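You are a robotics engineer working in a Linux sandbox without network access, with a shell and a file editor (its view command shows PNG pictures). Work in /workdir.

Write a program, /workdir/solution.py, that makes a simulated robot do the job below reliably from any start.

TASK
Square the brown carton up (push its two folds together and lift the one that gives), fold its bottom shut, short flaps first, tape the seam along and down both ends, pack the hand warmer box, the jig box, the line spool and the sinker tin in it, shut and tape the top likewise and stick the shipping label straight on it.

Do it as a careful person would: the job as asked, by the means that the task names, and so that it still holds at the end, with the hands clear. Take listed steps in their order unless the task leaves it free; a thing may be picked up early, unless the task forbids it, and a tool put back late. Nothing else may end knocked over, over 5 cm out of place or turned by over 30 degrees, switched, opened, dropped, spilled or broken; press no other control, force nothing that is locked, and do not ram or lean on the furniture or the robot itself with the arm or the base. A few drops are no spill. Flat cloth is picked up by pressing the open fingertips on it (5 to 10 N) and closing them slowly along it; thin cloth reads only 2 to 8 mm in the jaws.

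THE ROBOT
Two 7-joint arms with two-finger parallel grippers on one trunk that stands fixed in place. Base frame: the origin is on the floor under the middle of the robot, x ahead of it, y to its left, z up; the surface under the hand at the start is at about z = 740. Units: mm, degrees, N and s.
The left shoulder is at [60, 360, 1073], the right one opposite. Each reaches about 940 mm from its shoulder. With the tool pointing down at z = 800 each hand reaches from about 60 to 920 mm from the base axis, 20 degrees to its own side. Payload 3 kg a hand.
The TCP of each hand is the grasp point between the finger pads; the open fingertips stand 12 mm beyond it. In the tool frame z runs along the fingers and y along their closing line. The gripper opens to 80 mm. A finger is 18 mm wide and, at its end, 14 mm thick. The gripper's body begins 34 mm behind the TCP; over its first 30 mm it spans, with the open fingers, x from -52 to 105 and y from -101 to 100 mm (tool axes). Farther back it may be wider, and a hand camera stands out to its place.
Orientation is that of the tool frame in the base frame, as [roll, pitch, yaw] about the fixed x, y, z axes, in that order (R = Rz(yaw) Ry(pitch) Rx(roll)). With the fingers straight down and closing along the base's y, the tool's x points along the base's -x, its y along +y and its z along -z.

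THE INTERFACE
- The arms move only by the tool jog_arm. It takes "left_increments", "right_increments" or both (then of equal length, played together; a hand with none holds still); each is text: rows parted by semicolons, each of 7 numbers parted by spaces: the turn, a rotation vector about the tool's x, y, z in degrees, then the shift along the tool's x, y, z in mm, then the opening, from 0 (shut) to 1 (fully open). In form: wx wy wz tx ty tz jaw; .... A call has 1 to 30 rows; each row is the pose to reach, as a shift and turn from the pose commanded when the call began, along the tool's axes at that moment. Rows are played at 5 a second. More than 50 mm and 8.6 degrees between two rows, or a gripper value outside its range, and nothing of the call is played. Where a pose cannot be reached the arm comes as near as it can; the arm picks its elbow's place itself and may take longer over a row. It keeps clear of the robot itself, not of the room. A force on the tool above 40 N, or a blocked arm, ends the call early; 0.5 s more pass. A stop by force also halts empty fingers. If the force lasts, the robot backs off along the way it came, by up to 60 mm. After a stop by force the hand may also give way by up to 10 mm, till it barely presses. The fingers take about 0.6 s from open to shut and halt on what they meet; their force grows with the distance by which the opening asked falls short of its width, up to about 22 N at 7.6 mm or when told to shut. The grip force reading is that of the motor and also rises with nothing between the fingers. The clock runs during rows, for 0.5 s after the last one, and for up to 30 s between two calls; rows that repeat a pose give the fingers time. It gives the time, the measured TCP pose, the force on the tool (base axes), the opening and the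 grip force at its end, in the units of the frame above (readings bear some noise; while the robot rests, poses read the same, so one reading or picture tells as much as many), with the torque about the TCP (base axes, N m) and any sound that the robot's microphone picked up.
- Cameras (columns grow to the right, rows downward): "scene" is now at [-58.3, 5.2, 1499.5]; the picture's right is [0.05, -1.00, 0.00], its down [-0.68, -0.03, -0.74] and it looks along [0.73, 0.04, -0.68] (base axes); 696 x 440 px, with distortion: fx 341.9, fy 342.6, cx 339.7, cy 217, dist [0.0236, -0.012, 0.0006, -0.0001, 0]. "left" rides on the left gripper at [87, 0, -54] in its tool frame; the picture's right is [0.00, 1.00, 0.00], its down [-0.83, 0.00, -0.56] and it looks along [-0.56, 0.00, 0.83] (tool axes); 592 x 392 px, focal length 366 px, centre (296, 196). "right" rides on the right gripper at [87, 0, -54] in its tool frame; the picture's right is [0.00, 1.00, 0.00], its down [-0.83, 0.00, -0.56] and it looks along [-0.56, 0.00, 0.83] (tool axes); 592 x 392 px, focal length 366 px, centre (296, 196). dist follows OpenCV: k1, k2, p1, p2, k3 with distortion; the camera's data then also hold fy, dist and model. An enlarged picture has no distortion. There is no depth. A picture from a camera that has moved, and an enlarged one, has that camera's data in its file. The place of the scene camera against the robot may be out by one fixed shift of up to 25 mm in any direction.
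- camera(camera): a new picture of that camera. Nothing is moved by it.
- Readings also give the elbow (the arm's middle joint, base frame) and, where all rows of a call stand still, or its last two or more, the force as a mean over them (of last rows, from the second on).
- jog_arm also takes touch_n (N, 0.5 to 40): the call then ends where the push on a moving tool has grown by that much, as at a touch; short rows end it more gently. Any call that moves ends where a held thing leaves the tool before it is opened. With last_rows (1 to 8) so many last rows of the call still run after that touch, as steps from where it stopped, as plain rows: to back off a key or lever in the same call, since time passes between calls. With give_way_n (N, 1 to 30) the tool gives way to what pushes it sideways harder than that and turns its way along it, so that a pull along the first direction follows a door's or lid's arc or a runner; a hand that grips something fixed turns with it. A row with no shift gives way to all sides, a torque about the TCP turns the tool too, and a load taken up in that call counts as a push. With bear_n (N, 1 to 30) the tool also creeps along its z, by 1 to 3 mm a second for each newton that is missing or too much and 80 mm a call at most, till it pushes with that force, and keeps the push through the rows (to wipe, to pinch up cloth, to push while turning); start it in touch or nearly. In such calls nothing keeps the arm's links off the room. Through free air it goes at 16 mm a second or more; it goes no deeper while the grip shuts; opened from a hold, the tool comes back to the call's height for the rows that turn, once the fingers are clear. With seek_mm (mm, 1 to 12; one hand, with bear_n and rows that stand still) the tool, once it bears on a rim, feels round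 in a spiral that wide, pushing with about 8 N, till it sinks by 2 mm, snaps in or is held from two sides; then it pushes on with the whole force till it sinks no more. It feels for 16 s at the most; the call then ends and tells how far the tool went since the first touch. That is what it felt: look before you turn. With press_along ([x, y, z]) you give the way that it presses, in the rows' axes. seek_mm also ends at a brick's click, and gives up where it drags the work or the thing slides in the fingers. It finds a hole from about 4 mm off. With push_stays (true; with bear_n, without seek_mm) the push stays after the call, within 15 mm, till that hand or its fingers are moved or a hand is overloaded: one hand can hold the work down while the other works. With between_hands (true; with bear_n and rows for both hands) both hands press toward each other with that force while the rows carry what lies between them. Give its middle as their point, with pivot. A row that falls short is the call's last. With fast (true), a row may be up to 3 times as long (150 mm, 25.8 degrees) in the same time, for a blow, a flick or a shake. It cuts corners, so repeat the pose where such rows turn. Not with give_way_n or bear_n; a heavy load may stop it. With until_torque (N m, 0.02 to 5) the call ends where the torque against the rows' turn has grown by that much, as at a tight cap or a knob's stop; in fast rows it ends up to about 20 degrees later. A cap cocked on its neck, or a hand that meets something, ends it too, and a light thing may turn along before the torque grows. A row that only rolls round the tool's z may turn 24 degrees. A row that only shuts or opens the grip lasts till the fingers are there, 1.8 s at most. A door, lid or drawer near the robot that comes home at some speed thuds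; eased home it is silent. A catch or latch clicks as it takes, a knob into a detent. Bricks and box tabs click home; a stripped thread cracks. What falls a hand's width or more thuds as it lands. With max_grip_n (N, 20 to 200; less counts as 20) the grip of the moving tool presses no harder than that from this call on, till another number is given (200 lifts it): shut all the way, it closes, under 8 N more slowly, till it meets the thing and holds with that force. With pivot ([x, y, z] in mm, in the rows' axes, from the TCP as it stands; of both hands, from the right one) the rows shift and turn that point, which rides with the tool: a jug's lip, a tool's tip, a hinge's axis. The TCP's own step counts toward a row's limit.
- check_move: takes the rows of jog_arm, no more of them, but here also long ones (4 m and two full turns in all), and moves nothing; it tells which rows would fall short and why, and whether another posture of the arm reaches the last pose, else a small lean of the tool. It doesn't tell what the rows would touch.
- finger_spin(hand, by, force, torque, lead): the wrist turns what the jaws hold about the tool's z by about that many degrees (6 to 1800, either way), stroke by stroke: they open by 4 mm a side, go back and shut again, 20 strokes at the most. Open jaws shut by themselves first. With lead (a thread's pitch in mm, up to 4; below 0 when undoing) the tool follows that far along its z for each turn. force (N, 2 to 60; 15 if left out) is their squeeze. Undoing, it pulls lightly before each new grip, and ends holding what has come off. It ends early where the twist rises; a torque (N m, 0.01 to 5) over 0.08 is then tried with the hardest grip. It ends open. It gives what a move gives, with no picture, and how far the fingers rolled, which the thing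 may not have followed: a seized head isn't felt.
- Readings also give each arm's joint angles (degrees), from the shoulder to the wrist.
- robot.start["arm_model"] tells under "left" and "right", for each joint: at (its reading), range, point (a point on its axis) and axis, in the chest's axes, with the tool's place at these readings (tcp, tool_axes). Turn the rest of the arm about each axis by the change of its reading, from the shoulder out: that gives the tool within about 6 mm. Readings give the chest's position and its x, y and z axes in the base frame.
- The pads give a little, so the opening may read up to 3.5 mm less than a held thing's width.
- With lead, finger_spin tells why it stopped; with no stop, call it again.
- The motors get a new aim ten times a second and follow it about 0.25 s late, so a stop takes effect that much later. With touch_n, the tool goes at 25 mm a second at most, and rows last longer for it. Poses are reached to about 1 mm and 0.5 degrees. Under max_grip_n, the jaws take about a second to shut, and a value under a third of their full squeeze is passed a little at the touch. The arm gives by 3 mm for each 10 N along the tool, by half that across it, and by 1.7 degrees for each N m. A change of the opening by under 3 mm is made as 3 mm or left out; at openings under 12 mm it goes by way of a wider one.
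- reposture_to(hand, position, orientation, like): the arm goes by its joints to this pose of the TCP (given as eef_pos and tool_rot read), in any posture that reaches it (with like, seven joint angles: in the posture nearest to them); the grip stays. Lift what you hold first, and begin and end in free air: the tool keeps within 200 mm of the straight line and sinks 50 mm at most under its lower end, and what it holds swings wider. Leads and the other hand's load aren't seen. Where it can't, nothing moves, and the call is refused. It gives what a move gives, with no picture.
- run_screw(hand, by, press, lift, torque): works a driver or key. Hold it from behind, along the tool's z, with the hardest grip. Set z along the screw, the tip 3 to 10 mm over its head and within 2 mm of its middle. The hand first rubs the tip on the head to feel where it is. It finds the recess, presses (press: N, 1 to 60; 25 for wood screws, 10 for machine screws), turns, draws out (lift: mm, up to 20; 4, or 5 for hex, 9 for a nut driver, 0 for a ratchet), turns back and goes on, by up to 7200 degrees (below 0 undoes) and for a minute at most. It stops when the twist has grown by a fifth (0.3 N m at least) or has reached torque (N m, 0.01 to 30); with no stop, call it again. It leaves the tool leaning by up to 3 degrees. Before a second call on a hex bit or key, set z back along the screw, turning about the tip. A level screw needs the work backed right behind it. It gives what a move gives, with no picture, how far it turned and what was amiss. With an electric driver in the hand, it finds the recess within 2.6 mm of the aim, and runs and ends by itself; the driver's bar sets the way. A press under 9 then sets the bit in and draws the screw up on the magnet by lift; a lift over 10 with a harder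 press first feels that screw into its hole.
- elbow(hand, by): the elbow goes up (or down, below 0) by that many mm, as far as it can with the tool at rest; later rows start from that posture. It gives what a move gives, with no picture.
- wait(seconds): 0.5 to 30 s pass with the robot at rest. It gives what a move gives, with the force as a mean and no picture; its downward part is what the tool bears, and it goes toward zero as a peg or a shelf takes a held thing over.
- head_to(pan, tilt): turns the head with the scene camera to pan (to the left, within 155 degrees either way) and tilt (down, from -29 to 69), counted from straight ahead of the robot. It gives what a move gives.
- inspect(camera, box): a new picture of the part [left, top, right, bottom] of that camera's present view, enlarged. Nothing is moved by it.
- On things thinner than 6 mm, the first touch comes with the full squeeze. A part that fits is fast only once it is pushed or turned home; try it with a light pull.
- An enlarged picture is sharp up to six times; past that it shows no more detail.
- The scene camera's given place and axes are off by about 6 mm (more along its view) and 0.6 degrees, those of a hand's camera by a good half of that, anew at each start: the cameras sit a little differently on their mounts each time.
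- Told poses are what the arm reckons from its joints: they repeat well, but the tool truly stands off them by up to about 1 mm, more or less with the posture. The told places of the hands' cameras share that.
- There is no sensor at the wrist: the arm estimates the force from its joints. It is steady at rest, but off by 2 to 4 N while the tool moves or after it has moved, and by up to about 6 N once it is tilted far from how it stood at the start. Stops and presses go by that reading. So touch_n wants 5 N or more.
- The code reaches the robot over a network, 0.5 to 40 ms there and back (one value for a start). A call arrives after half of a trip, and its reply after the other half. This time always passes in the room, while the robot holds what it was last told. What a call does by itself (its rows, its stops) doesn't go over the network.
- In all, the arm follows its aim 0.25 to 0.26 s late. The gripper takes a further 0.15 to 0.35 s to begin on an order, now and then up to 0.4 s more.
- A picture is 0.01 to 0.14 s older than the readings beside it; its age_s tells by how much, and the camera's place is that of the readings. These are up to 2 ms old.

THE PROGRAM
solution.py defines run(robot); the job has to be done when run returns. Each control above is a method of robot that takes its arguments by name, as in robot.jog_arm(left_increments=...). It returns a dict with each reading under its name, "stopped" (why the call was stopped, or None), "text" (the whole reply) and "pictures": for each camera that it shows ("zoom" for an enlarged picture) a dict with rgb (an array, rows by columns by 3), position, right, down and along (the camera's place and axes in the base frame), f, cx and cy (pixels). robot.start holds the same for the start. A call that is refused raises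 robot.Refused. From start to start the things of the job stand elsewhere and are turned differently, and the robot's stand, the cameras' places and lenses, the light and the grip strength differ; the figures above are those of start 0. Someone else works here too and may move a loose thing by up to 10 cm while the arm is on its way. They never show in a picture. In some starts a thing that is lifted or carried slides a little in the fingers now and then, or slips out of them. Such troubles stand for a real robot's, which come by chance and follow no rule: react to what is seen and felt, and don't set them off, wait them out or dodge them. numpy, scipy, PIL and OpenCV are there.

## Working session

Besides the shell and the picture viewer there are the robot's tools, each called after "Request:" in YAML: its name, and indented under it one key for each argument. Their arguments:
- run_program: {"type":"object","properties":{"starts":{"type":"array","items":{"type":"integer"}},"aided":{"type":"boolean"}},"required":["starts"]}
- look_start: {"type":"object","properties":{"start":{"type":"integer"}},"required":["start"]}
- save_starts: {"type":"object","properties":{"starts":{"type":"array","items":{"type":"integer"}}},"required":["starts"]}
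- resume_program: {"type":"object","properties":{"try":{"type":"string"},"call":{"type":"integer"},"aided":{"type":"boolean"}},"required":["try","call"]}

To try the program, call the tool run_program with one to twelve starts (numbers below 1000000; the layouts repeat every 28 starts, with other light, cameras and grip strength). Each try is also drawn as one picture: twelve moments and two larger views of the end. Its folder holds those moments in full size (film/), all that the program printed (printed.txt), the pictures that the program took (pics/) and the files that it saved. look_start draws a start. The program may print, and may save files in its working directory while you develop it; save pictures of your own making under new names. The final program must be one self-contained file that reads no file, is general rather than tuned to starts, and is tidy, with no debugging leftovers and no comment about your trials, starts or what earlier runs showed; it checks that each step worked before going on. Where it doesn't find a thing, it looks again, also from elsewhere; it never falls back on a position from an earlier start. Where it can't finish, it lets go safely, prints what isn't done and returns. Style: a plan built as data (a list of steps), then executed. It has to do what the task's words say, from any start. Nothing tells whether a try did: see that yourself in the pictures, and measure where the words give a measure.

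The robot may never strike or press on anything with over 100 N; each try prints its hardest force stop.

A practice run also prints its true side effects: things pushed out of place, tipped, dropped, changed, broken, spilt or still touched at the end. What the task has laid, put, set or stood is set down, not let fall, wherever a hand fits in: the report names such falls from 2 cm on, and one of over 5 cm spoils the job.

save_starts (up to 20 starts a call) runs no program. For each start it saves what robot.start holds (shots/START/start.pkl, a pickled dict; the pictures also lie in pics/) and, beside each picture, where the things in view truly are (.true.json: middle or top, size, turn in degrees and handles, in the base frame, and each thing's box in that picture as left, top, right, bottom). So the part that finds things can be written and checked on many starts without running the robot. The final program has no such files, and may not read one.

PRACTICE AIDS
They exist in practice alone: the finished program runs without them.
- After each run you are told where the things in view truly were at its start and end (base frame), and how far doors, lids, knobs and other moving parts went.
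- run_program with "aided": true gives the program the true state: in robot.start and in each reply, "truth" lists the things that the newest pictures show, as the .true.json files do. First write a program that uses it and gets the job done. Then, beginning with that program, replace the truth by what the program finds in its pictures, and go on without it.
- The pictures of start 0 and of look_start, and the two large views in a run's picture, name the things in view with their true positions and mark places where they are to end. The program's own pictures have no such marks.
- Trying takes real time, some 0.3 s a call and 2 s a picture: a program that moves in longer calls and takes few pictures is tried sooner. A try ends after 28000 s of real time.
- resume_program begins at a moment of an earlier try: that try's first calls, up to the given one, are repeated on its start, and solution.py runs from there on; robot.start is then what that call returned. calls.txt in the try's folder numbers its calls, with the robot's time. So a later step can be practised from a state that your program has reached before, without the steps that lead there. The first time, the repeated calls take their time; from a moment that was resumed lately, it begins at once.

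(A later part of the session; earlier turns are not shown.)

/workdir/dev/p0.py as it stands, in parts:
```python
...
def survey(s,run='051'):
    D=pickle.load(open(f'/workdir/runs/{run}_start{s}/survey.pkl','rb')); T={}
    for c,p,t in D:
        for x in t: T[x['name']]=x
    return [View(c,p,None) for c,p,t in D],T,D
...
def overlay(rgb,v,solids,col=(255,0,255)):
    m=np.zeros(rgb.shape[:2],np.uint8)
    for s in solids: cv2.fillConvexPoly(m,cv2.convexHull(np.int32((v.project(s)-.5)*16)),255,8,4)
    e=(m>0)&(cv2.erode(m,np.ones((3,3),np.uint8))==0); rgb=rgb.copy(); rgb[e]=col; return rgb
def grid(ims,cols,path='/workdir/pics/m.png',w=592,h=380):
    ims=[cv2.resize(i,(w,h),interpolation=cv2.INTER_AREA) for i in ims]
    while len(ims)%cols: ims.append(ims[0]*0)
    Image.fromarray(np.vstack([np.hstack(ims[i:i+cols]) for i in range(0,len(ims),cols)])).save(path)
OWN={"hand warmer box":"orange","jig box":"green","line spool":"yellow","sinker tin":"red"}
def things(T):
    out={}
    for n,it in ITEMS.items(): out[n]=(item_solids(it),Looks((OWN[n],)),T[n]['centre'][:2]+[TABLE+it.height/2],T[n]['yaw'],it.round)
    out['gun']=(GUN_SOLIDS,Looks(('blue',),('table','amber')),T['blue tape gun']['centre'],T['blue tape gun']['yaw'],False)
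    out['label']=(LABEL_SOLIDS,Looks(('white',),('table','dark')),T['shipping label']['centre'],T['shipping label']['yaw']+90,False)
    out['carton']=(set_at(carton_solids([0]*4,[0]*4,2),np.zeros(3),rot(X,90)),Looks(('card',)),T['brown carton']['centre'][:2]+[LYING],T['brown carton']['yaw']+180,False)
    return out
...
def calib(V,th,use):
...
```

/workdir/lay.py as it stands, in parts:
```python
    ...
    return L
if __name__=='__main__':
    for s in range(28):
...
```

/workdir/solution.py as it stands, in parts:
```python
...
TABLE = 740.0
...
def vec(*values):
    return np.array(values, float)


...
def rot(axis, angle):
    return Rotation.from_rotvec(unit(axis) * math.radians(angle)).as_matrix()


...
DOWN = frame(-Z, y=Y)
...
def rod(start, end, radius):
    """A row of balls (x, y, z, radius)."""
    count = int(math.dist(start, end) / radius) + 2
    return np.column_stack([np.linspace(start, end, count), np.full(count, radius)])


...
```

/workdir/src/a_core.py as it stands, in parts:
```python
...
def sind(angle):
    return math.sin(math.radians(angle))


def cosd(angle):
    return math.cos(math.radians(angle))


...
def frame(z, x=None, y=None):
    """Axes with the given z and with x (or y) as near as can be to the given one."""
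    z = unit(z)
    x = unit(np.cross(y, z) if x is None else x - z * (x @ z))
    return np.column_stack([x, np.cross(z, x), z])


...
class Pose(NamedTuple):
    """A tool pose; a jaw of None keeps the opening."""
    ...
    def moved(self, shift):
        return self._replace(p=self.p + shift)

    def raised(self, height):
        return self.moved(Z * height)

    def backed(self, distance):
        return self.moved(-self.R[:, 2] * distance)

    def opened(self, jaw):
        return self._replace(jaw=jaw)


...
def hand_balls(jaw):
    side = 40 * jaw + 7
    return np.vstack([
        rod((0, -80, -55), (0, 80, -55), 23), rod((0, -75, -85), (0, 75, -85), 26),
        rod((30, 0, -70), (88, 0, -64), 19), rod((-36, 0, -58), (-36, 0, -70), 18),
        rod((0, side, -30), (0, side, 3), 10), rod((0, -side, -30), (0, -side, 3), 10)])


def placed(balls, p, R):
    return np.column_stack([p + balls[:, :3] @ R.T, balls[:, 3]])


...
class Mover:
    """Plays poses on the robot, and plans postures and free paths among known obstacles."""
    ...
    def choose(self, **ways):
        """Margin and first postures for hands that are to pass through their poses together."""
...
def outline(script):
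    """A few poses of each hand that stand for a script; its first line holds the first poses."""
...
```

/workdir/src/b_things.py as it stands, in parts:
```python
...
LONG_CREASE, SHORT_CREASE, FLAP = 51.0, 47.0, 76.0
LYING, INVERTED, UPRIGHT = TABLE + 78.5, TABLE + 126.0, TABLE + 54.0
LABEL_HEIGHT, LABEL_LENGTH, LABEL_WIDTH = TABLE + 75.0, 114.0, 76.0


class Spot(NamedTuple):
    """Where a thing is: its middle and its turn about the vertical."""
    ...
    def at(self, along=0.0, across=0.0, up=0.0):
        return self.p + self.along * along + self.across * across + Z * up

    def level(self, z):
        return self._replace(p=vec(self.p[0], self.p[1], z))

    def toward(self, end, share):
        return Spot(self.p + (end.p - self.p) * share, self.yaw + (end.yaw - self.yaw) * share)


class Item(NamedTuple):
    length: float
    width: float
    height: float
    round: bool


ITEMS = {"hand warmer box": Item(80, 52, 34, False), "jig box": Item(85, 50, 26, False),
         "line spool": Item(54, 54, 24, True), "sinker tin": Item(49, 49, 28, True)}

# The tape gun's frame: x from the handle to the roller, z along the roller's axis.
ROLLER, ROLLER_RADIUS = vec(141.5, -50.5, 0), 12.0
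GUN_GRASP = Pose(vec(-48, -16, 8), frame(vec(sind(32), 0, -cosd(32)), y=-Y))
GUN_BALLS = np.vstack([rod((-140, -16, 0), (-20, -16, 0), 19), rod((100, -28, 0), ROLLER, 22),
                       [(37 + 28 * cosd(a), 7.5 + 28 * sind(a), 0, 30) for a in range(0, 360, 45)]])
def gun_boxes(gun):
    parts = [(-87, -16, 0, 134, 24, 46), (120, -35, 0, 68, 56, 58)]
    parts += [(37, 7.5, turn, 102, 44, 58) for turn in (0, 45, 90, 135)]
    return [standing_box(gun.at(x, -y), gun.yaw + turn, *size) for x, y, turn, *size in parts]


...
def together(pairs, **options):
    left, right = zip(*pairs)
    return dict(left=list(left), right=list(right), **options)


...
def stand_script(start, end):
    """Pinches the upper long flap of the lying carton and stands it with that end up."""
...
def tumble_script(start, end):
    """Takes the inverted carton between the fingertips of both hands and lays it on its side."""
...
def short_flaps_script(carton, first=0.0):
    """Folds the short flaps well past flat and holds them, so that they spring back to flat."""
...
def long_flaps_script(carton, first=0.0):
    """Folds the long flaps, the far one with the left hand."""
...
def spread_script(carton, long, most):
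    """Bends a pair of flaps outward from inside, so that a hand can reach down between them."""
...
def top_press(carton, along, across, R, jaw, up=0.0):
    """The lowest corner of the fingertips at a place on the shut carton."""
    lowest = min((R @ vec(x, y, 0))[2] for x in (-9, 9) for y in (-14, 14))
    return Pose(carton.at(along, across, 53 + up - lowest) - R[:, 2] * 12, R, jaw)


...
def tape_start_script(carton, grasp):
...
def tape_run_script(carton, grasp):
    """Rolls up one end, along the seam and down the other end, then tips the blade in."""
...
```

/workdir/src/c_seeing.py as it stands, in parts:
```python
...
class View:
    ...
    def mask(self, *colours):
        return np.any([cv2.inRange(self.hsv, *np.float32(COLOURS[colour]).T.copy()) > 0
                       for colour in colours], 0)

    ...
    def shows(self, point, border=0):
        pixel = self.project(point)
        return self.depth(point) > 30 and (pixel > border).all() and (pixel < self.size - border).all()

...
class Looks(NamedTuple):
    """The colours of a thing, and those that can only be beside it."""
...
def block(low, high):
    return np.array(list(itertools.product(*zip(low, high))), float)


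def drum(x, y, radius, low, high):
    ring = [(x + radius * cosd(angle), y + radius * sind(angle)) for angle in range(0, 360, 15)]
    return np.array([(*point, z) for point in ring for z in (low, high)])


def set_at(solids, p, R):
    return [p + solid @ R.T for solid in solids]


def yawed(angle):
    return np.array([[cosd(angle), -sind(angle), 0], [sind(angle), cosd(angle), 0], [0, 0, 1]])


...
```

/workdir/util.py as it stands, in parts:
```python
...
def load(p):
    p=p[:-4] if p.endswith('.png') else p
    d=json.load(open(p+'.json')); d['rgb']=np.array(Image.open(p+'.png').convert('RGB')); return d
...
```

```bash
cd /workdir && python - <<'E'
exec(open('/workdir/dev/p0.py').read())
data=[]
for s in (8,14,1):
    V,T,D=survey(s); th=things(T); g=th.pop('gun'); calib(V,th,[4,5,6,7,9,10,11,12,13]); data.append((V,T,D,g))
    def mk(v): return [block((v[0],v[2],v[4]),(v[1],v[3],v[5])),drum(v[6],v[7],v[8],v[9]-.5,v[9])]
    vs=[V[i] for i in (4,7,13,2,11,12) if V[i].shows(vec(*g[2]))]
    v=[-154,-22,-26,-6,-14,16,37,7.5,38,25]
    for it in range(3):
        f=fit(vs,g[1],lambda v:set_at(mk(v),vec(*g[2]),yawed(g[3])),[v],[1.5]*10,0.6); v=f.values
    print(s,len(vs),v.round(1),round(f.seen,2),round(f.wrong,3))
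    # leaflet corners
    v=V[4]; m=np.uint8(v.mask('white'))
    c=vec(*th['carton'][2]); yaw=th['carton'][3]-90
    def leaf(q): 
        w,h,lean=q[3:6]; up=vec(sind(lean),0,cosd(lean))*h
        return set_at([np.array([[0,-w/2,0],[0,w/2,0],up+[0,-w/2,0],up+[0,w/2,0]])],vec(q[0],q[1],TABLE),yawed(q[2]))
    q=[c[0]+250,c[1]-80,yaw,400,330,20]
    for it in range(3):
        f=fit([V[i] for i in (4,8,9,10,11,12,13,1,2)],Looks(('white',)),leaf,[q],[15,15,3,10,10,3],2.0,0); q=f.values
    print('leaflet',q.round(),((vec(q[0],q[1],0)-c)@yawed(yaw)).round(),round(f.seen,2),round(f.wrong,3))
    data[-1]+=(leaf(q),)
V,T,D,g,lf=data[0]
so=set_at(mk(np.array([-154,-22,-26,-6,-14,16,37,7.5,38,25.])),vec(*g[2]),yawed(g[3]))
grid([overlay(D[7][1]['rgb'],V[7],so),overlay(D[13][1]['rgb'],V[13],so),overlay(D[4][1]['rgb'],V[4],lf)],3)
E
```

```text
8 4 [-153.4  -24.1  -28.6   -8.4  -17.2   10.8   35.9    8.7   36.1   21.7] 0.94 0.0
leaflet [ 876. -399.   -6.  425.  398.   17.] [ 226. -124. -818.] 0.68 0.002
14 5 [-151.7  -23.2  -27.9   -7.3  -16.3    9.7   36.4    9.2   36.    23.3] 0.93 0.001
leaflet [ 883. -393.    0.  430.  475.   28.] [ 164. -242. -818.] 0.58 0.0
1 4 [-155.   -24.2  -31.1  -10.5  -10.2   18.5   35.1    7.3   35.8   27.8] 0.95 0.002
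leaflet [1015. -290.   -5.  411.  433.  -20.] [ 305.  -34. -818.] 0.64 0.006
```

View /workdir/pics/m.png

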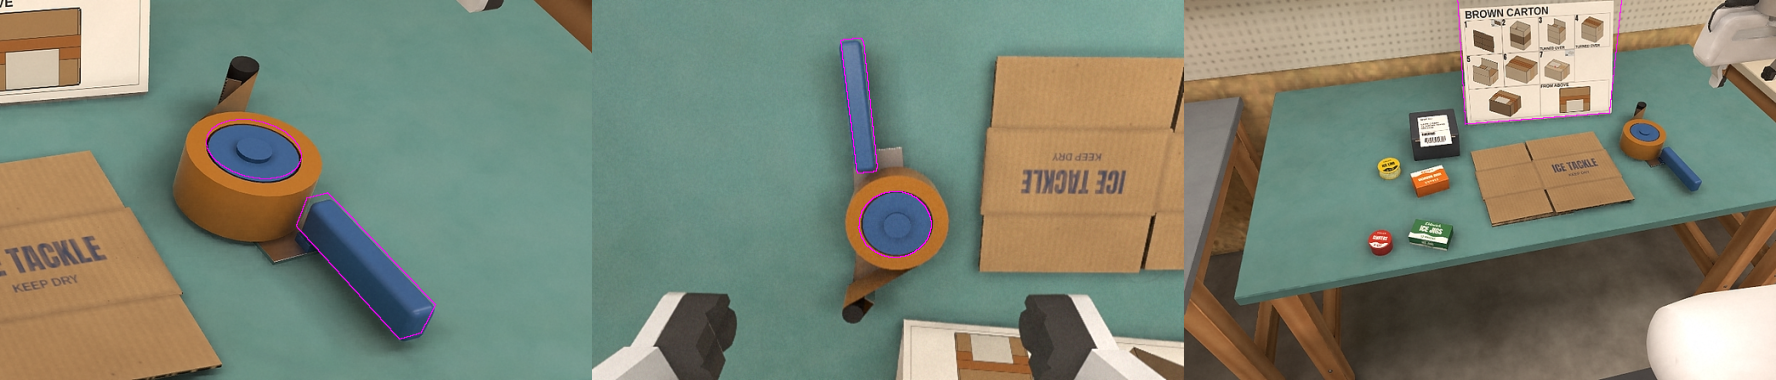

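```bash
cd /workdir && cat runs/047_start6/printed.txt | cut -c1-120 | head -12; cat > dev/pk.py <<'E'
exec(open('/workdir/dev/p0.py').read())
from scipy.optimize import differential_evolution
def edges(lo,hi,step=5):
    c=block(lo,hi); out=[]
    for i in range(8):
        for j in range(i):
            if (c[i]!=c[j]).sum()==1: out.append(np.linspace(c[i],c[j],int(np.linalg.norm(c[i]-c[j])/step)+2))
    return np.vstack(out)
BODY=np.vstack([edges((-22,-101,-100),(22,101,-34)),edges((-52,-18,-85),(-28,18,-40)),edges((72,-22,-82),(105,22,-48))])
def clear(P,sh,lo):
    # signed clearance of points (carton frame, z above table) from the funnel of walls and flaps
    d=[]
    for ax,half,other,cz,a in ((0,100,75,101,sh),(1,75,100,105,lo)):
        u=np.abs(P[:,ax])-half; z=P[:,2]-cz; side=np.abs(P[:,1-ax])-other
        t=np.clip(u*sind(a)+z*cosd(a),0,76); n=z*sind(a)-u*cosd(a)
        fl=np.hypot(u-t*sind(a),z-t*cosd(a))*np.sign(n); wall=-u
        dd=np.where((z<0)&(u<0),wall,np.where(z<0,-u,fl))
        d.append(np.where((side>0)&(z>0),np.hypot(np.maximum(dd,0),side),dd))
    return min(d[0].min(),d[1].min())
def lowest(it,s,f,yaw,pitch,roll,sh,lo,margin):
    """item centre at s,f ; item level in pitch; returns fall of its middle"""
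    Ri=yawed(yaw)@rot(X,roll); R=Ri@rot(Y,pitch)@DOWN
    fing=np.vstack([edges((-9,w,-34),(9,w+14,12),8)*[1,k,1] for k in(1,-1) for w in[it.width/2+5]])
    tip=Ri@vec(0,0,it.height/2-10); tcp=tip-R[:,2]*12
    P=np.vstack([BODY,fing])@R.T+tcp+[s,f,0]
    a,b=it.height/2,150
    for _ in range(9):
        z=(a+b)/2
        if clear(P+Z*z,sh,lo)>margin: b=z
        else: a=z
    return b-it.height/2-7
if __name__=='__main__':
    sh,lo=map(float,sys.argv[1:3]); it=ITEMS['line spool']
    for f in (0,15,30,42):
        row=[]
        for s in (0,15,30,45,60):
            r=differential_evolution(lambda v:lowest(it,s,f,*v,sh,lo,5),[(-180,180),(-20,20),(-20,20)],popsize=8,maxiter=22,tol=.02,polish=False,seed=1)
            row.append('%2.0f(%4.0f,%3.0f,%3.0f)'%(r.fun,*r.x))
        print(f,*row)
E
(python dev/pk.py 42 50 > /tmp/a.txt & python dev/pk.py 55 55 > /tmp/b.txt; wait); cat /tmp/a.txt /tmp/b.txt
```

```text
touch #8 L 685,-10,754 F-2,1,-1 g59.8 R 685,-333,768 F1,1,0 g80.1
[ 0.         13.69146801  0.        ]
carton [ 692. -128.] 83.0 in=648,-122,818/-97
stood #29 L 430,560,1130 F-1,0,-1 g59.8 R 708,-38,1047 F-2,2,0 g32.2
carton [639. -78.] 124.0 in=639,-78,911/-56
wall #71 L 602,-25,932 F-2,3,12 g47.2 R 704,-188,1064 F4,-1,-5 g22.0 rip
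-0.23071849568378866
 #72 L 602,-25,932 F-1,1,10 g47.6 R 670,-140,1122 F2,2,1 g22.0 rip, rip, rip
 #73 L 602,-24,958 F-0,0,-1 g47.9 R 670,-140,1122 F2,3,2 g22.0
 #74 L 652,15,964 F-1,2,-0 g0.0 R 669,-140,1122 F1,3,3 g22.0
 #75 L 652,15,947 F1,1,-0 g0.0 R 669,-140,1122 F1,3,3 g22.0
 #76 L 653,16,936 F-4,6,13 g0.0 R 669,-140,1122 F1,3,2 g22.0
0 43( 115,  4,  1) 36( 122, 10, -9) 28(-118, 16, 13) 26(-120, 20, 19) 62(  36,-12, -4)
15 39( -58, 11,  4) 37( 118,  5, -9) 30( 122, 12,-17) 44(  73, -2,-18) 61( -37, -8,  8)
30 32(-123, 18,-10) 36( 132,  3,-20) 32( -60, 12, 20) 42( -53,  7, 20) 53( -39, -1, 14)
42 46(  84, -6,  1) 43( 111, -6, -8) 42( 117, -3,-17) 49( -63, 12, 20) 73( 115, 11,-20)
0 41(-115,  4, -1) 32( -68,  5, 10) 24(-116, 16, 13) 22(-118, 20, 18) 59( 142, 10, -4)
15 39( -58, 11,  4) 34(-117, 16,  4) 29( 124, 12,-18) 28( 125, 13,-19) 57( -37, -3,  6)
30 30(-123, 18,-10) 24( -63, 15, 17) 28( -66, 16, 20) 33( -58,  9, 19) 54( -41, -4, 18)
42 43(  89, -6,  0) 42( 101, -6, -7) 42( 112, -4,-13) 41( 117, -3,-17) 72( -58,  4, 20)
```

```bash
cd /workdir && cat > dev/pk2.py <<'E'
import sys; a=sys.argv[1:]; __name__='x'; exec(open('/workdir/dev/pk.py').read())
it=ITEMS['line spool']
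for sh,lo in eval(a[0]):
    row=[]
    for s,f in ((29,42),(20,42),(10,42),(29,36),(29,8),(36,0)):
        best=min((minimize(lambda v:lowest(it,s,f,v[0],*np.clip(v[1:],-26,26),sh,lo,4),x0,method='Nelder-Mead',options=dict(initial_simplex=np.vstack([x0,x0+np.eye(3)*8]),maxfev=70)) for x0 in sorted((vec(y,p,r) for y in range(-180,180,15) for p in(0,12) for r in(-18,0,18)),key=lambda v:lowest(it,s,f,*v,sh,lo,4))[:5]),key=lambda r:r.fun)
        row.append('%2.0f(%4.0f,%3.0f,%3.0f)'%(best.fun,*best.x))
    print(sh,lo,*row)
E
(python dev/pk2.py "[(42,50),(55,50),(0,50)]" > /tmp/a.txt & python dev/pk2.py "[(42,60),(55,60),(42,35)]" > /tmp/b.txt; wait); cat /tmp/a.txt /tmp/b.txt
```

```text
42 50 23( -64, 20, 33) 20( -64, 21, 24) 23( -60, 19, 18) 24( -69, 21, 28) 26( 114, 14,-14) 24(-117, 19, 16)
55 50 20( -66, 23, 26) 19( -64, 22, 23) 22( -61, 20, 17) 19( -69, 23, 26) 24( -75, 14, 20) 25( 109, 18,-16)
0 50 70( -50, -1, 30) 66( -54, 11, 27) 55( -57, 21, 24) 36( 133,  4,-30) 57( 137, 18, -9) 65(  26, -2, -1)
42 60 22( -63, 19, 29) 19( -63, 20, 24) 18( -60, 18, 19) 22( -67, 19, 26) 25( 116, 13,-14) 22( 119, 17,-16)
55 60 20( -69, 23, 27) 18( -63, 20, 23) 18( -60, 18, 18) 19( -69, 22, 27) 24( 111, 12,-13) 21(-118, 17, 15)
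42 35 29( -72, 28, 32) 24( -67, 25, 24) 29( -64, 24, 17) 29( -74, 25, 25) 28( -75, 14, 21) 31(-102, 19, 19)
```

```bash
cd /workdir && cat > dev/pk3.py <<'E'
import sys; a=sys.argv[1:]; __name__='x'; exec(open('/workdir/dev/pk.py').read())
def best(it,s,f,yaws,free,mg):
    fn=lambda v:lowest(it,s,f,v[0] if free else y0,*np.clip(v[1:],-22,22),45,50,mg)
    out=[]
    for y0 in yaws:
        for x0 in sorted((vec(y0,p,r) for p in(-10,0,10,20) for r in(-20,-10,0,10,20)),key=fn)[:2]:
            r=minimize(fn,x0,method='Nelder-Mead',options=dict(initial_simplex=np.vstack([x0,x0+np.eye(3)*6]),maxfev=60)); out.append((r.fun,r.x[0] if free else y0,*np.clip(r.x[1:],-22,22)))
    return '%2.0f(%4.0f,%3.0f,%3.0f)'%min(out)
if a[0]=='r':
    for s,f in ((0,34),(0,40),(6,40),(12,42),(20,42)): print('round',s,f,*[best(ITEMS['line spool'],s,f,(-60,-120),True,mg) for mg in(3,6,9)])
else:
    for s,f,y in ((50,-22,118),(50,-14,115),(54,-12,112),(56,0,112),(50,0,115),(56,-20,110),(52,10,112)): print('box',s,f,y,*[best(ITEMS['jig box'],s,f,(y,y-180),False,mg) for mg in(3,6,9)])
E
(python dev/pk3.py r > /tmp/a.txt & python dev/pk3.py b > /tmp/b.txt; wait); cat /tmp/a.txt /tmp/b.txt
```

```text
round 0 34 24( -59, 20, 12) 34(-123, 20,-11) 44( -56, 22,  8)
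round 0 40 23(-121, 22,-14) 45(-118, 18, -5) 51(-110, 16, -4)
round 6 40 20( -60, 19, 16) 29( -60, 21, 15) 52(-112, 21, -3)
round 12 42 19( -63, 20, 20) 43( -62, 22, 22) 54( -84, 16,  7)
round 20 42 20( -61, 19, 22) 26( -65, 20, 22) 41( -66, 22, 22)
box 50 -22 118 51( 118, 22, -8) 55( 118, 22, -8) 64( 118, 22,-11)
box 50 -14 115 28( 115, 22,-19) 32( 115, 22,-19) 36( 115, 22,-19)
box 54 -12 112 29( 112, 22,-21) 33( 112, 22,-21) 64( 112, 22,-22)
box 56 0 112 27( 112, 19,-22) 62( 112, 22,-22) 67( 112, 20,-22)
box 50 0 115 20( 115, 22,-22) 25( 115, 22,-21) 31( 115, 20,-21)
box 56 -20 110 36( 110, 22,-22) 62( 110, 22,-22) 68( 110, 21,-22)
box 52 10 112 27( 112, 15,-22) 34( 112, 13,-20) 55( 112, 18,-22)
```

```bash
cd /workdir && cat > dev/pk4.py <<'E'
import sys; a=sys.argv[1:]; __name__='x'; exec(open('/workdir/dev/pk3.py').read().split("if a[0]")[0].split('\n',1)[1].join(["exec(open('/workdir/dev/pk.py').read())\n",""]))
for s,f,y in ((48,-12,115),(48,-12,118),(46,-14,118)): print('box',s,f,y,*[best(ITEMS[n],s,f,(y,),False,mg) for n in('jig box','hand warmer box') for mg in(4,7)])
for s,f in ((4,39),(8,39),(12,40)): print('round',s,f,*[best(ITEMS['line spool'],s,f,(-60,),True,mg) for mg in(3,5,7)])
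E
python dev/pk4.py
python - <<'E'
s=open('/workdir/src/b_things.py').read()
s=s.replace('GUN_GRASP = Pose(vec(-48, -16, 8)','GUN_GRASP = Pose(vec(-48, -18, 8)').replace('rod((-140, -16, 0), (-20, -16, 0), 19)','rod((-140, -18, 0), (-20, -18, 0), 19)').replace('(-87, -16, 0, 134','(-87, -18, 0, 134')
s+='''

def slide_script(start, end):
    """Takes the standing carton by its ends and slides it over the table."""
    def both(share, half, up=0.0):
        carton, poses = start.toward(end, share), []
        for side in (1, -1):
            R = frame(-carton.along * side * sind(70) - Z * cosd(70), x=Z)
            poses.append(Pose(carton.at(half * side, 0, 15 + up) - R @ vec(9, 0, 12), R, 0.75))
        return poses
    return [together([both(0, 150, 110)]), together([both(0, 135)]), together([both(0, 112)], step=8),
            together([both(0, 100.5)], step=3), together([both(s, 100.5) for s in (0.5, 1)], step=8, turn=3),
            together([both(1, 120)], step=6), together([both(1, 150, 20), both(1, 160, 130)])]


def item_grasp(item, spot, turn=0.0, jaw=1.0):
    """The hand over an item, closing across it, with the fingertips a little below its top."""
    return Pose(spot.at(up=item.height / 2 - GRIP_DEPTH + 12), rot(Z, spot.yaw + turn) @ DOWN, jaw)


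def packing_pose(carton, item):
    """The hand, turned along the carton's diagonal and leaning, as it lets go of an item."""
    along, left, yaw, pitch, roll, fall = (8, 39, -60, 20, 16, 24) if item.round else (48, -12, 115, 22, -19, 26)
    place = carton._replace(yaw=carton.yaw + 180 * item.row)
    R = rot(Z, place.yaw + yaw) @ rot(X, roll) @ rot(Y, pitch) @ DOWN
    middle = place.at(along, -left, item.height / 2 + fall - SHORT_CREASE)
    return Pose(middle - R[:, 2] * (item.height / 2 - GRIP_DEPTH + 12), R, 0.0)


def label_pose(tip, ahead, tilt, side, jaw):
    """The hand with one finger over and one under the label's end; side tells where its camera is."""
    R = frame(ahead * cosd(tilt) - Z * sind(tilt), x=np.cross(Z, ahead) * side)
    return Pose(tip - R[:, 2] * 12, R, jaw)


def peel_script(label, side):
    """Pinches the end of the label that stands out of the feeder and peels it off upward."""
    near = label_pose(label.at(15 - LABEL_LENGTH / 2, 0, 4), label.along, 44, side, 0.35)
    pinch = zip((5, 10, 14, 18, 22, 25, 26, 26), (0.35, 0.3, 0.2, 0.1, 0, 0, 0, 0))
    shut = near.opened(0.0)
    return [dict(left=[near.backed(60).raised(50)]), dict(left=[near.backed(20)], step=20),
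            dict(left=[near], step=5), dict(left=[near.raised(up).opened(jaw) for up, jaw in pinch]),
            dict(left=[shut.moved(label.along * 10 + Z * 60)], step=5),
            dict(left=[shut.moved(label.along * -20 + Z * 200)], step=10)]


def label_laid(carton, side, slope):
    """The hand with the label's free end on the carton and the label at a slope."""
    end = carton.at(-LABEL_LENGTH / 2, LABEL_OFFSET, 53)
    tip = end + (carton.along * cosd(slope) + Z * sind(slope)) * LABEL_FREE
    return label_pose(tip, -carton.along, 38, side, 0.0)


def dab(carton, along, up, jaw):
    R = frame(carton.along * sind(20) - Z * cosd(20), x=-carton.along)
    return top_press(carton, along, LABEL_OFFSET, R, jaw, up)


def lay_script(carton, side):
    """Sets the label's free end down, lowers the rest, and holds it there while the fingers let go."""
    low = label_laid(carton, side, 20)
    return [dict(left=[label_laid(carton, side, 47).raised(60)], right=[dab(carton, -110, 110, 0.45)]),
            dict(left=[label_laid(carton, side, 47).raised(6)], step=10),
            dict(left=[label_laid(carton, side, 47).raised(-2)], step=2),
            dict(left=[label_laid(carton, side, slope) for slope in np.linspace(44, 20, 9)]),
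            dict(right=[dab(carton, -42, 25, 0.45)], step=25), dict(right=[dab(carton, -42, -3, 0.45)], step=4),
            dict(left=[low.opened(0.3)] * 4), dict(left=[low.opened(0.3).moved(carton.along * 40)], step=4),
            dict(left=[low.opened(0.3).moved(carton.along * 140 + Z * 120)])]


def dab_script(carton):
    """Presses the label on, place by place from its fast end; wiping would drag the carton along."""
    script = [dict(right=[dab(carton, -42, 14, 0.45)])]
    for jaw, places in ((0.45, (-25, -8, 9, 26, 42, 52)), (0.0, (52, 35, 18, 0, -18, -35, -52)), (0.45, (-52,))):
        script.append(dict(right=[dab(carton, places[0], 14, jaw)] * 4))
        script.append(dict(right=[dab(carton, along, up, jaw) for along in places
                                  for up in (14, 4, -3, -3, -3, 14)]))
    return script + [dict(right=[dab(carton, -60, 120, 0.45)])]
'''
s=s.replace('''    round: bool

''','''    round: bool
    colour: str
    row: int

''').replace('''ITEMS = {"hand warmer box": Item(80, 52, 34, False), "jig box": Item(85, 50, 26, False),
         "line spool": Item(54, 54, 24, True), "sinker tin": Item(49, 49, 28, True)}
''','''# The items are packed in two rows, each of a box and a round thing.
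ITEMS = {"hand warmer box": Item(80, 52, 34, False, "orange", 0),
         "jig box": Item(85, 50, 26, False, "green", 1),
         "line spool": Item(54, 54, 24, True, "yellow", 0),
         "sinker tin": Item(49, 49, 28, True, "red", 1)}
GRIP_DEPTH = 12.0
''').replace('''114.0, 76.0
''','''114.0, 76.0
LABEL_FREE, LABEL_OFFSET = 98.0, 30.0
''')
open('/workdir/src/b_things.py','w').write(s)
E
cat > dev/map.py <<'E'
exec(open('/workdir/dev/p0.py').read())
class R0:
    start=pickle.load(open('/workdir/shots/0/start.pkl','rb'))
m=Mover(R0); m.last=dict(m.last); m.last['left_joint angles']=[-21,-25,-6,135,-3,69,-26]; m.last['right_joint angles']=[-21,-25,-6,135,-3,69,-26]
def mg(s): return max(m.choose(**outline(s))[0],-99)
def pack(c,it):
    p=packing_pose(c,it); return [dict(left=[p.raised(130)]),dict(left=[p])]
def site(x,y,a):
    I=Spot(vec(x,y,INVERTED),a); U=I.level(UPRIGHT); g=GUN_GRASP
    L=[Spot(vec(x+dx,y+dy,LYING),b) for dx,dy,b in ((40,-50,92),(10,-30,98))]
    return dict(sh=mg(short_flaps_script(I)),lo=mg(long_flaps_script(I)),tI=mg(tape_start_script(I,g)+tape_run_script(I,g)),
      tu=max(min(mg(tumble_script(I,l)),mg(stand_script(l,U))) for l in L),sp=min(mg(spread_script(U,False,78)),mg(spread_script(U,True,88))),
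      pk=min(mg(pack(U,it)) for it in ITEMS.values()),s2=mg(short_flaps_script(U,-45)),l2=mg(long_flaps_script(U,-52)),
      tU=mg(tape_start_script(U,g)+tape_run_script(U,g)),la=max(mg(lay_script(U,sd)+dab_script(U)) for sd in(1,-1)),sl=mg(slide_script(U,U)))
if __name__=='__main__':
    out={}
    for x in eval(sys.argv[1]):
        for y in (-260,-200,-140,-80,-20):
            for a in (108,116,124,132):
                out[x,y,a]=site(x,y,a); pickle.dump(out,open('/tmp/map%s.pkl'%sys.argv[2],'wb'))
E
python - <<'E'
__name__='x'
exec(open('/workdir/dev/map.py').read())
t=time.time(); print({k:round(v) for k,v in site(640,-80,122).items()},time.time()-t)
U=Spot(vec(640,-80,UPRIGHT),122); load=placed(GUN_BALLS,-GUN_GRASP.R.T@GUN_GRASP.p,GUN_GRASP.R.T)
for l in tape_start_script(U,GUN_GRASP)+tape_run_script(U,GUN_GRASP):
    if 'right' in l: print([round(min((b[:,2]-b[:,3]).min()-TABLE for b in [placed(B,p.p,p.R) for p in l['right']])) for B in (load,hand_balls(.3))],end=' ')
E
export OMP_NUM_THREADS=1; (nohup python dev/map.py "(520,600,680)" a >/dev/null 2>&1 & nohup python dev/map.py "(560,640,720)" b >/dev/null 2>&1 &)
```

```text
box 48 -12 115 27( 115, 22,-19) 31( 115, 22,-19) 19( 115, 22,-18) 23( 115, 22,-18)
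box 48 -12 118 26( 118, 22,-17) 30( 118, 22,-18) 18( 118, 22,-17) 24( 118, 22,-17)
box 46 -14 118 26( 118, 22,-17) 47( 118, 22,-10) 18( 118, 22,-16) 41( 118, 22, -9)
round 4 39 21( -60, 20, 15) 26( -59, 20, 15) 42( -61, 22, 10)
round 8 39 21( -61, 19, 17) 24( -59, 18, 16) 33( -62, 22, 16)
round 12 40 19( -63, 20, 20) 25( -61, 19, 18) 47( -60, 20, 22)
{'sh': 27, 'lo': 38, 'tI': 8, 'tu': 26, 'sp': 37, 'pk': 31, 's2': 25, 'l2': 27, 'tU': 8, 'la': 25, 'sl': 13} 2.392519235610962
[57, 211] [37, 191] [38, 192] [37, 192] [91, 150] [40, 99] [39, 135] [37, 157] 
```

```bash
cd /workdir && sleep 60; python - <<'E'
import pickle
M={}
for k in 'ab': M.update(pickle.load(open(f'/tmp/map{k}.pkl','rb')))
print(len(M))
for x in (520,560,600,640,680,720):
    for y in (-260,-200,-140,-80,-20):
        row=[]
        for a in (108,116,124,132):
            d=M.get((x,y,a))
            if d:
                d={k:v for k,v in d.items() if k!='sl'}; k=sorted(d,key=d.get); row.append('%s%4.0f %s%4.0f sl%4.0f'%(k[0],d[k[0]],k[1],d[k[1]],M[x,y,a]['sl']))
        print(x,'%4d'%y,' | '.join(row))
E
```

```text
120
520 -260 tu -99 pk -99 sl  22 | tu -99 pk -99 sl   5 | tu -99 pk -99 sl -99 | tu -99 pk -99 sl -99
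520 -200 tu -97 tU -11 sl  27 | tu -91 tU  -7 sl  11 | tu -86 tU  -1 sl -99 | tu -79 s2 -12 sl -99
520 -140 tU -20 tI   0 sl  33 | tU -16 tI  -5 sl  17 | tu   3 s2   5 sl   2 | tu  -9 s2  -3 sl -99
520  -80 tU   4 tI   5 sl  28 | tU   7 l2   7 sl  24 | tI   6 tU   7 sl  10 | s2  -7 tI   5 sl -99
520  -20 la   6 tI   6 sl  22 | tU   7 tI   8 sl  22 | tU   8 tI   8 sl  17 | s2  -7 tU   8 sl   4
560 -260 pk -99 l2 -99 sl  28 | pk -99 tu -89 sl  10 | pk -99 tu -84 sl -99 | pk -99 tu -77 sl -99
560 -200 tU  -8 tu  -3 sl  33 | tu -23 tU  -2 sl  15 | pk -99 tu -73 sl  -1 | pk -99 tu -70 sl -99
560 -140 tU -17 tI  -2 sl  37 | tI   7 tU   8 sl  22 | s2   7 tU   8 sl   6 | tu   1 s2   3 sl -99
560  -80 tU   8 tI   8 sl  32 | tU   8 tI   8 sl  29 | tU   8 tI   8 sl  14 | tI   6 s2   6 sl -99
560  -20 tI   8 tU   8 sl  27 | tU   7 tI   8 sl  26 | tU   7 tI   8 sl  22 | tI   7 tU   7 sl   6
600 -260 lo -99 tI -99 sl  35 | pk -99 l2 -99 sl  16 | pk -99 tU -69 sl  -2 | pk -99 tu -70 sl -99
600 -200 pk -99 l2 -99 sl  39 | pk -99 tI   6 sl  21 | pk -99 tU   8 sl   4 | pk -99 tu -70 sl -99
600 -140 l2   7 tU   8 sl  42 | tU   8 tI   8 sl  27 | tU   8 tI   8 sl  10 | tu   3 tU   8 sl -99
600  -80 tI   7 tU   8 sl  38 | tU   8 tI   8 sl  34 | tU   8 tI   8 sl  17 | s2   5 tU   8 sl -25
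600  -20 tI   6 tU   7 sl  34 | tU   8 tI   8 sl  31 | tU   8 tI   8 sl  26 | tU   7 tI   8 sl -42
640 -260 lo -99 tI -99 sl  33 | lo -99 sp -99 sl   5 | lo -99 pk -99 sl -99 | tu -99 pk -99 sl -99
640 -200 lo -99 tI -99 sl  38 | lo -99 pk -99 sl  22 | pk -99 tI   4 sl -99 | tu -99 pk -99 sl -99
640 -140 lo -99 tI -99 sl  39 | l2 -99 pk   1 sl  29 | pk -99 tU   8 sl -99 | tu -99 pk -99 sl -99
640  -80 l2 -99 tI -32 sl  41 | tU   8 tI   8 sl  32 | tI   8 tU   8 sl -17 | tu  -1 tI   8 sl -99
640  -20 tI -49 tU   3 sl  39 | tI   7 tU   8 sl  33 | tU   8 tI   8 sl -19 | tU   8 tI   8 sl -99
680 -260 lo -99 tI -99 sl  12 | lo -99 tI -99 sl -99 | lo -99 tI -99 sl -99 | sh -99 lo -99 sl -99
680 -200 lo -99 tI -99 sl  26 | lo -99 tI -99 sl -99 | lo -99 tu -99 sl -99 | sh -99 tu -99 sl -99
680 -140 lo -99 tI -99 sl  32 | lo -99 tI -99 sl -37 | pk -99 l2 -99 sl -99 | sh -99 tu -99 sl -99
680  -80 lo -99 tI -99 sl  34 | l2 -99 tI -16 sl   6 | pk   7 tU   8 sl -99 | sh -99 tu -99 sl -99
680  -20 tI -99 l2 -99 sl  34 | l2 -99 tu -16 sl  10 | tu   3 tU   8 sl -99 | sh -99 tu -99 sl -99
720 -260 lo -99 tI -99 sl -99 | lo -99 tI -99 sl -99 | sh -99 lo -99 sl -99 | sh -99 lo -99 sl -99
720 -200 lo -99 tI -99 sl -99 | lo -99 tI -99 sl -99 | sh -99 lo -99 sl -99 | sh -99 lo -99 sl -99
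720 -140 lo -99 tI -99 sl   4 | lo -99 tI -99 sl -99 | sh -99 lo -99 sl -99 | sh -99 tu -99 sl -99
720  -80 lo -99 tI -99 sl  15 | lo -99 tI -99 sl -99 | sh -99 tu -99 sl -99 | sh -99 tu -99 sl -99
720  -20 lo -99 tI -99 sl  18 | lo -99 tI -99 sl -99 | sh -99 tu -99 sl -99 | sh -99 tu -99 sl -99
```

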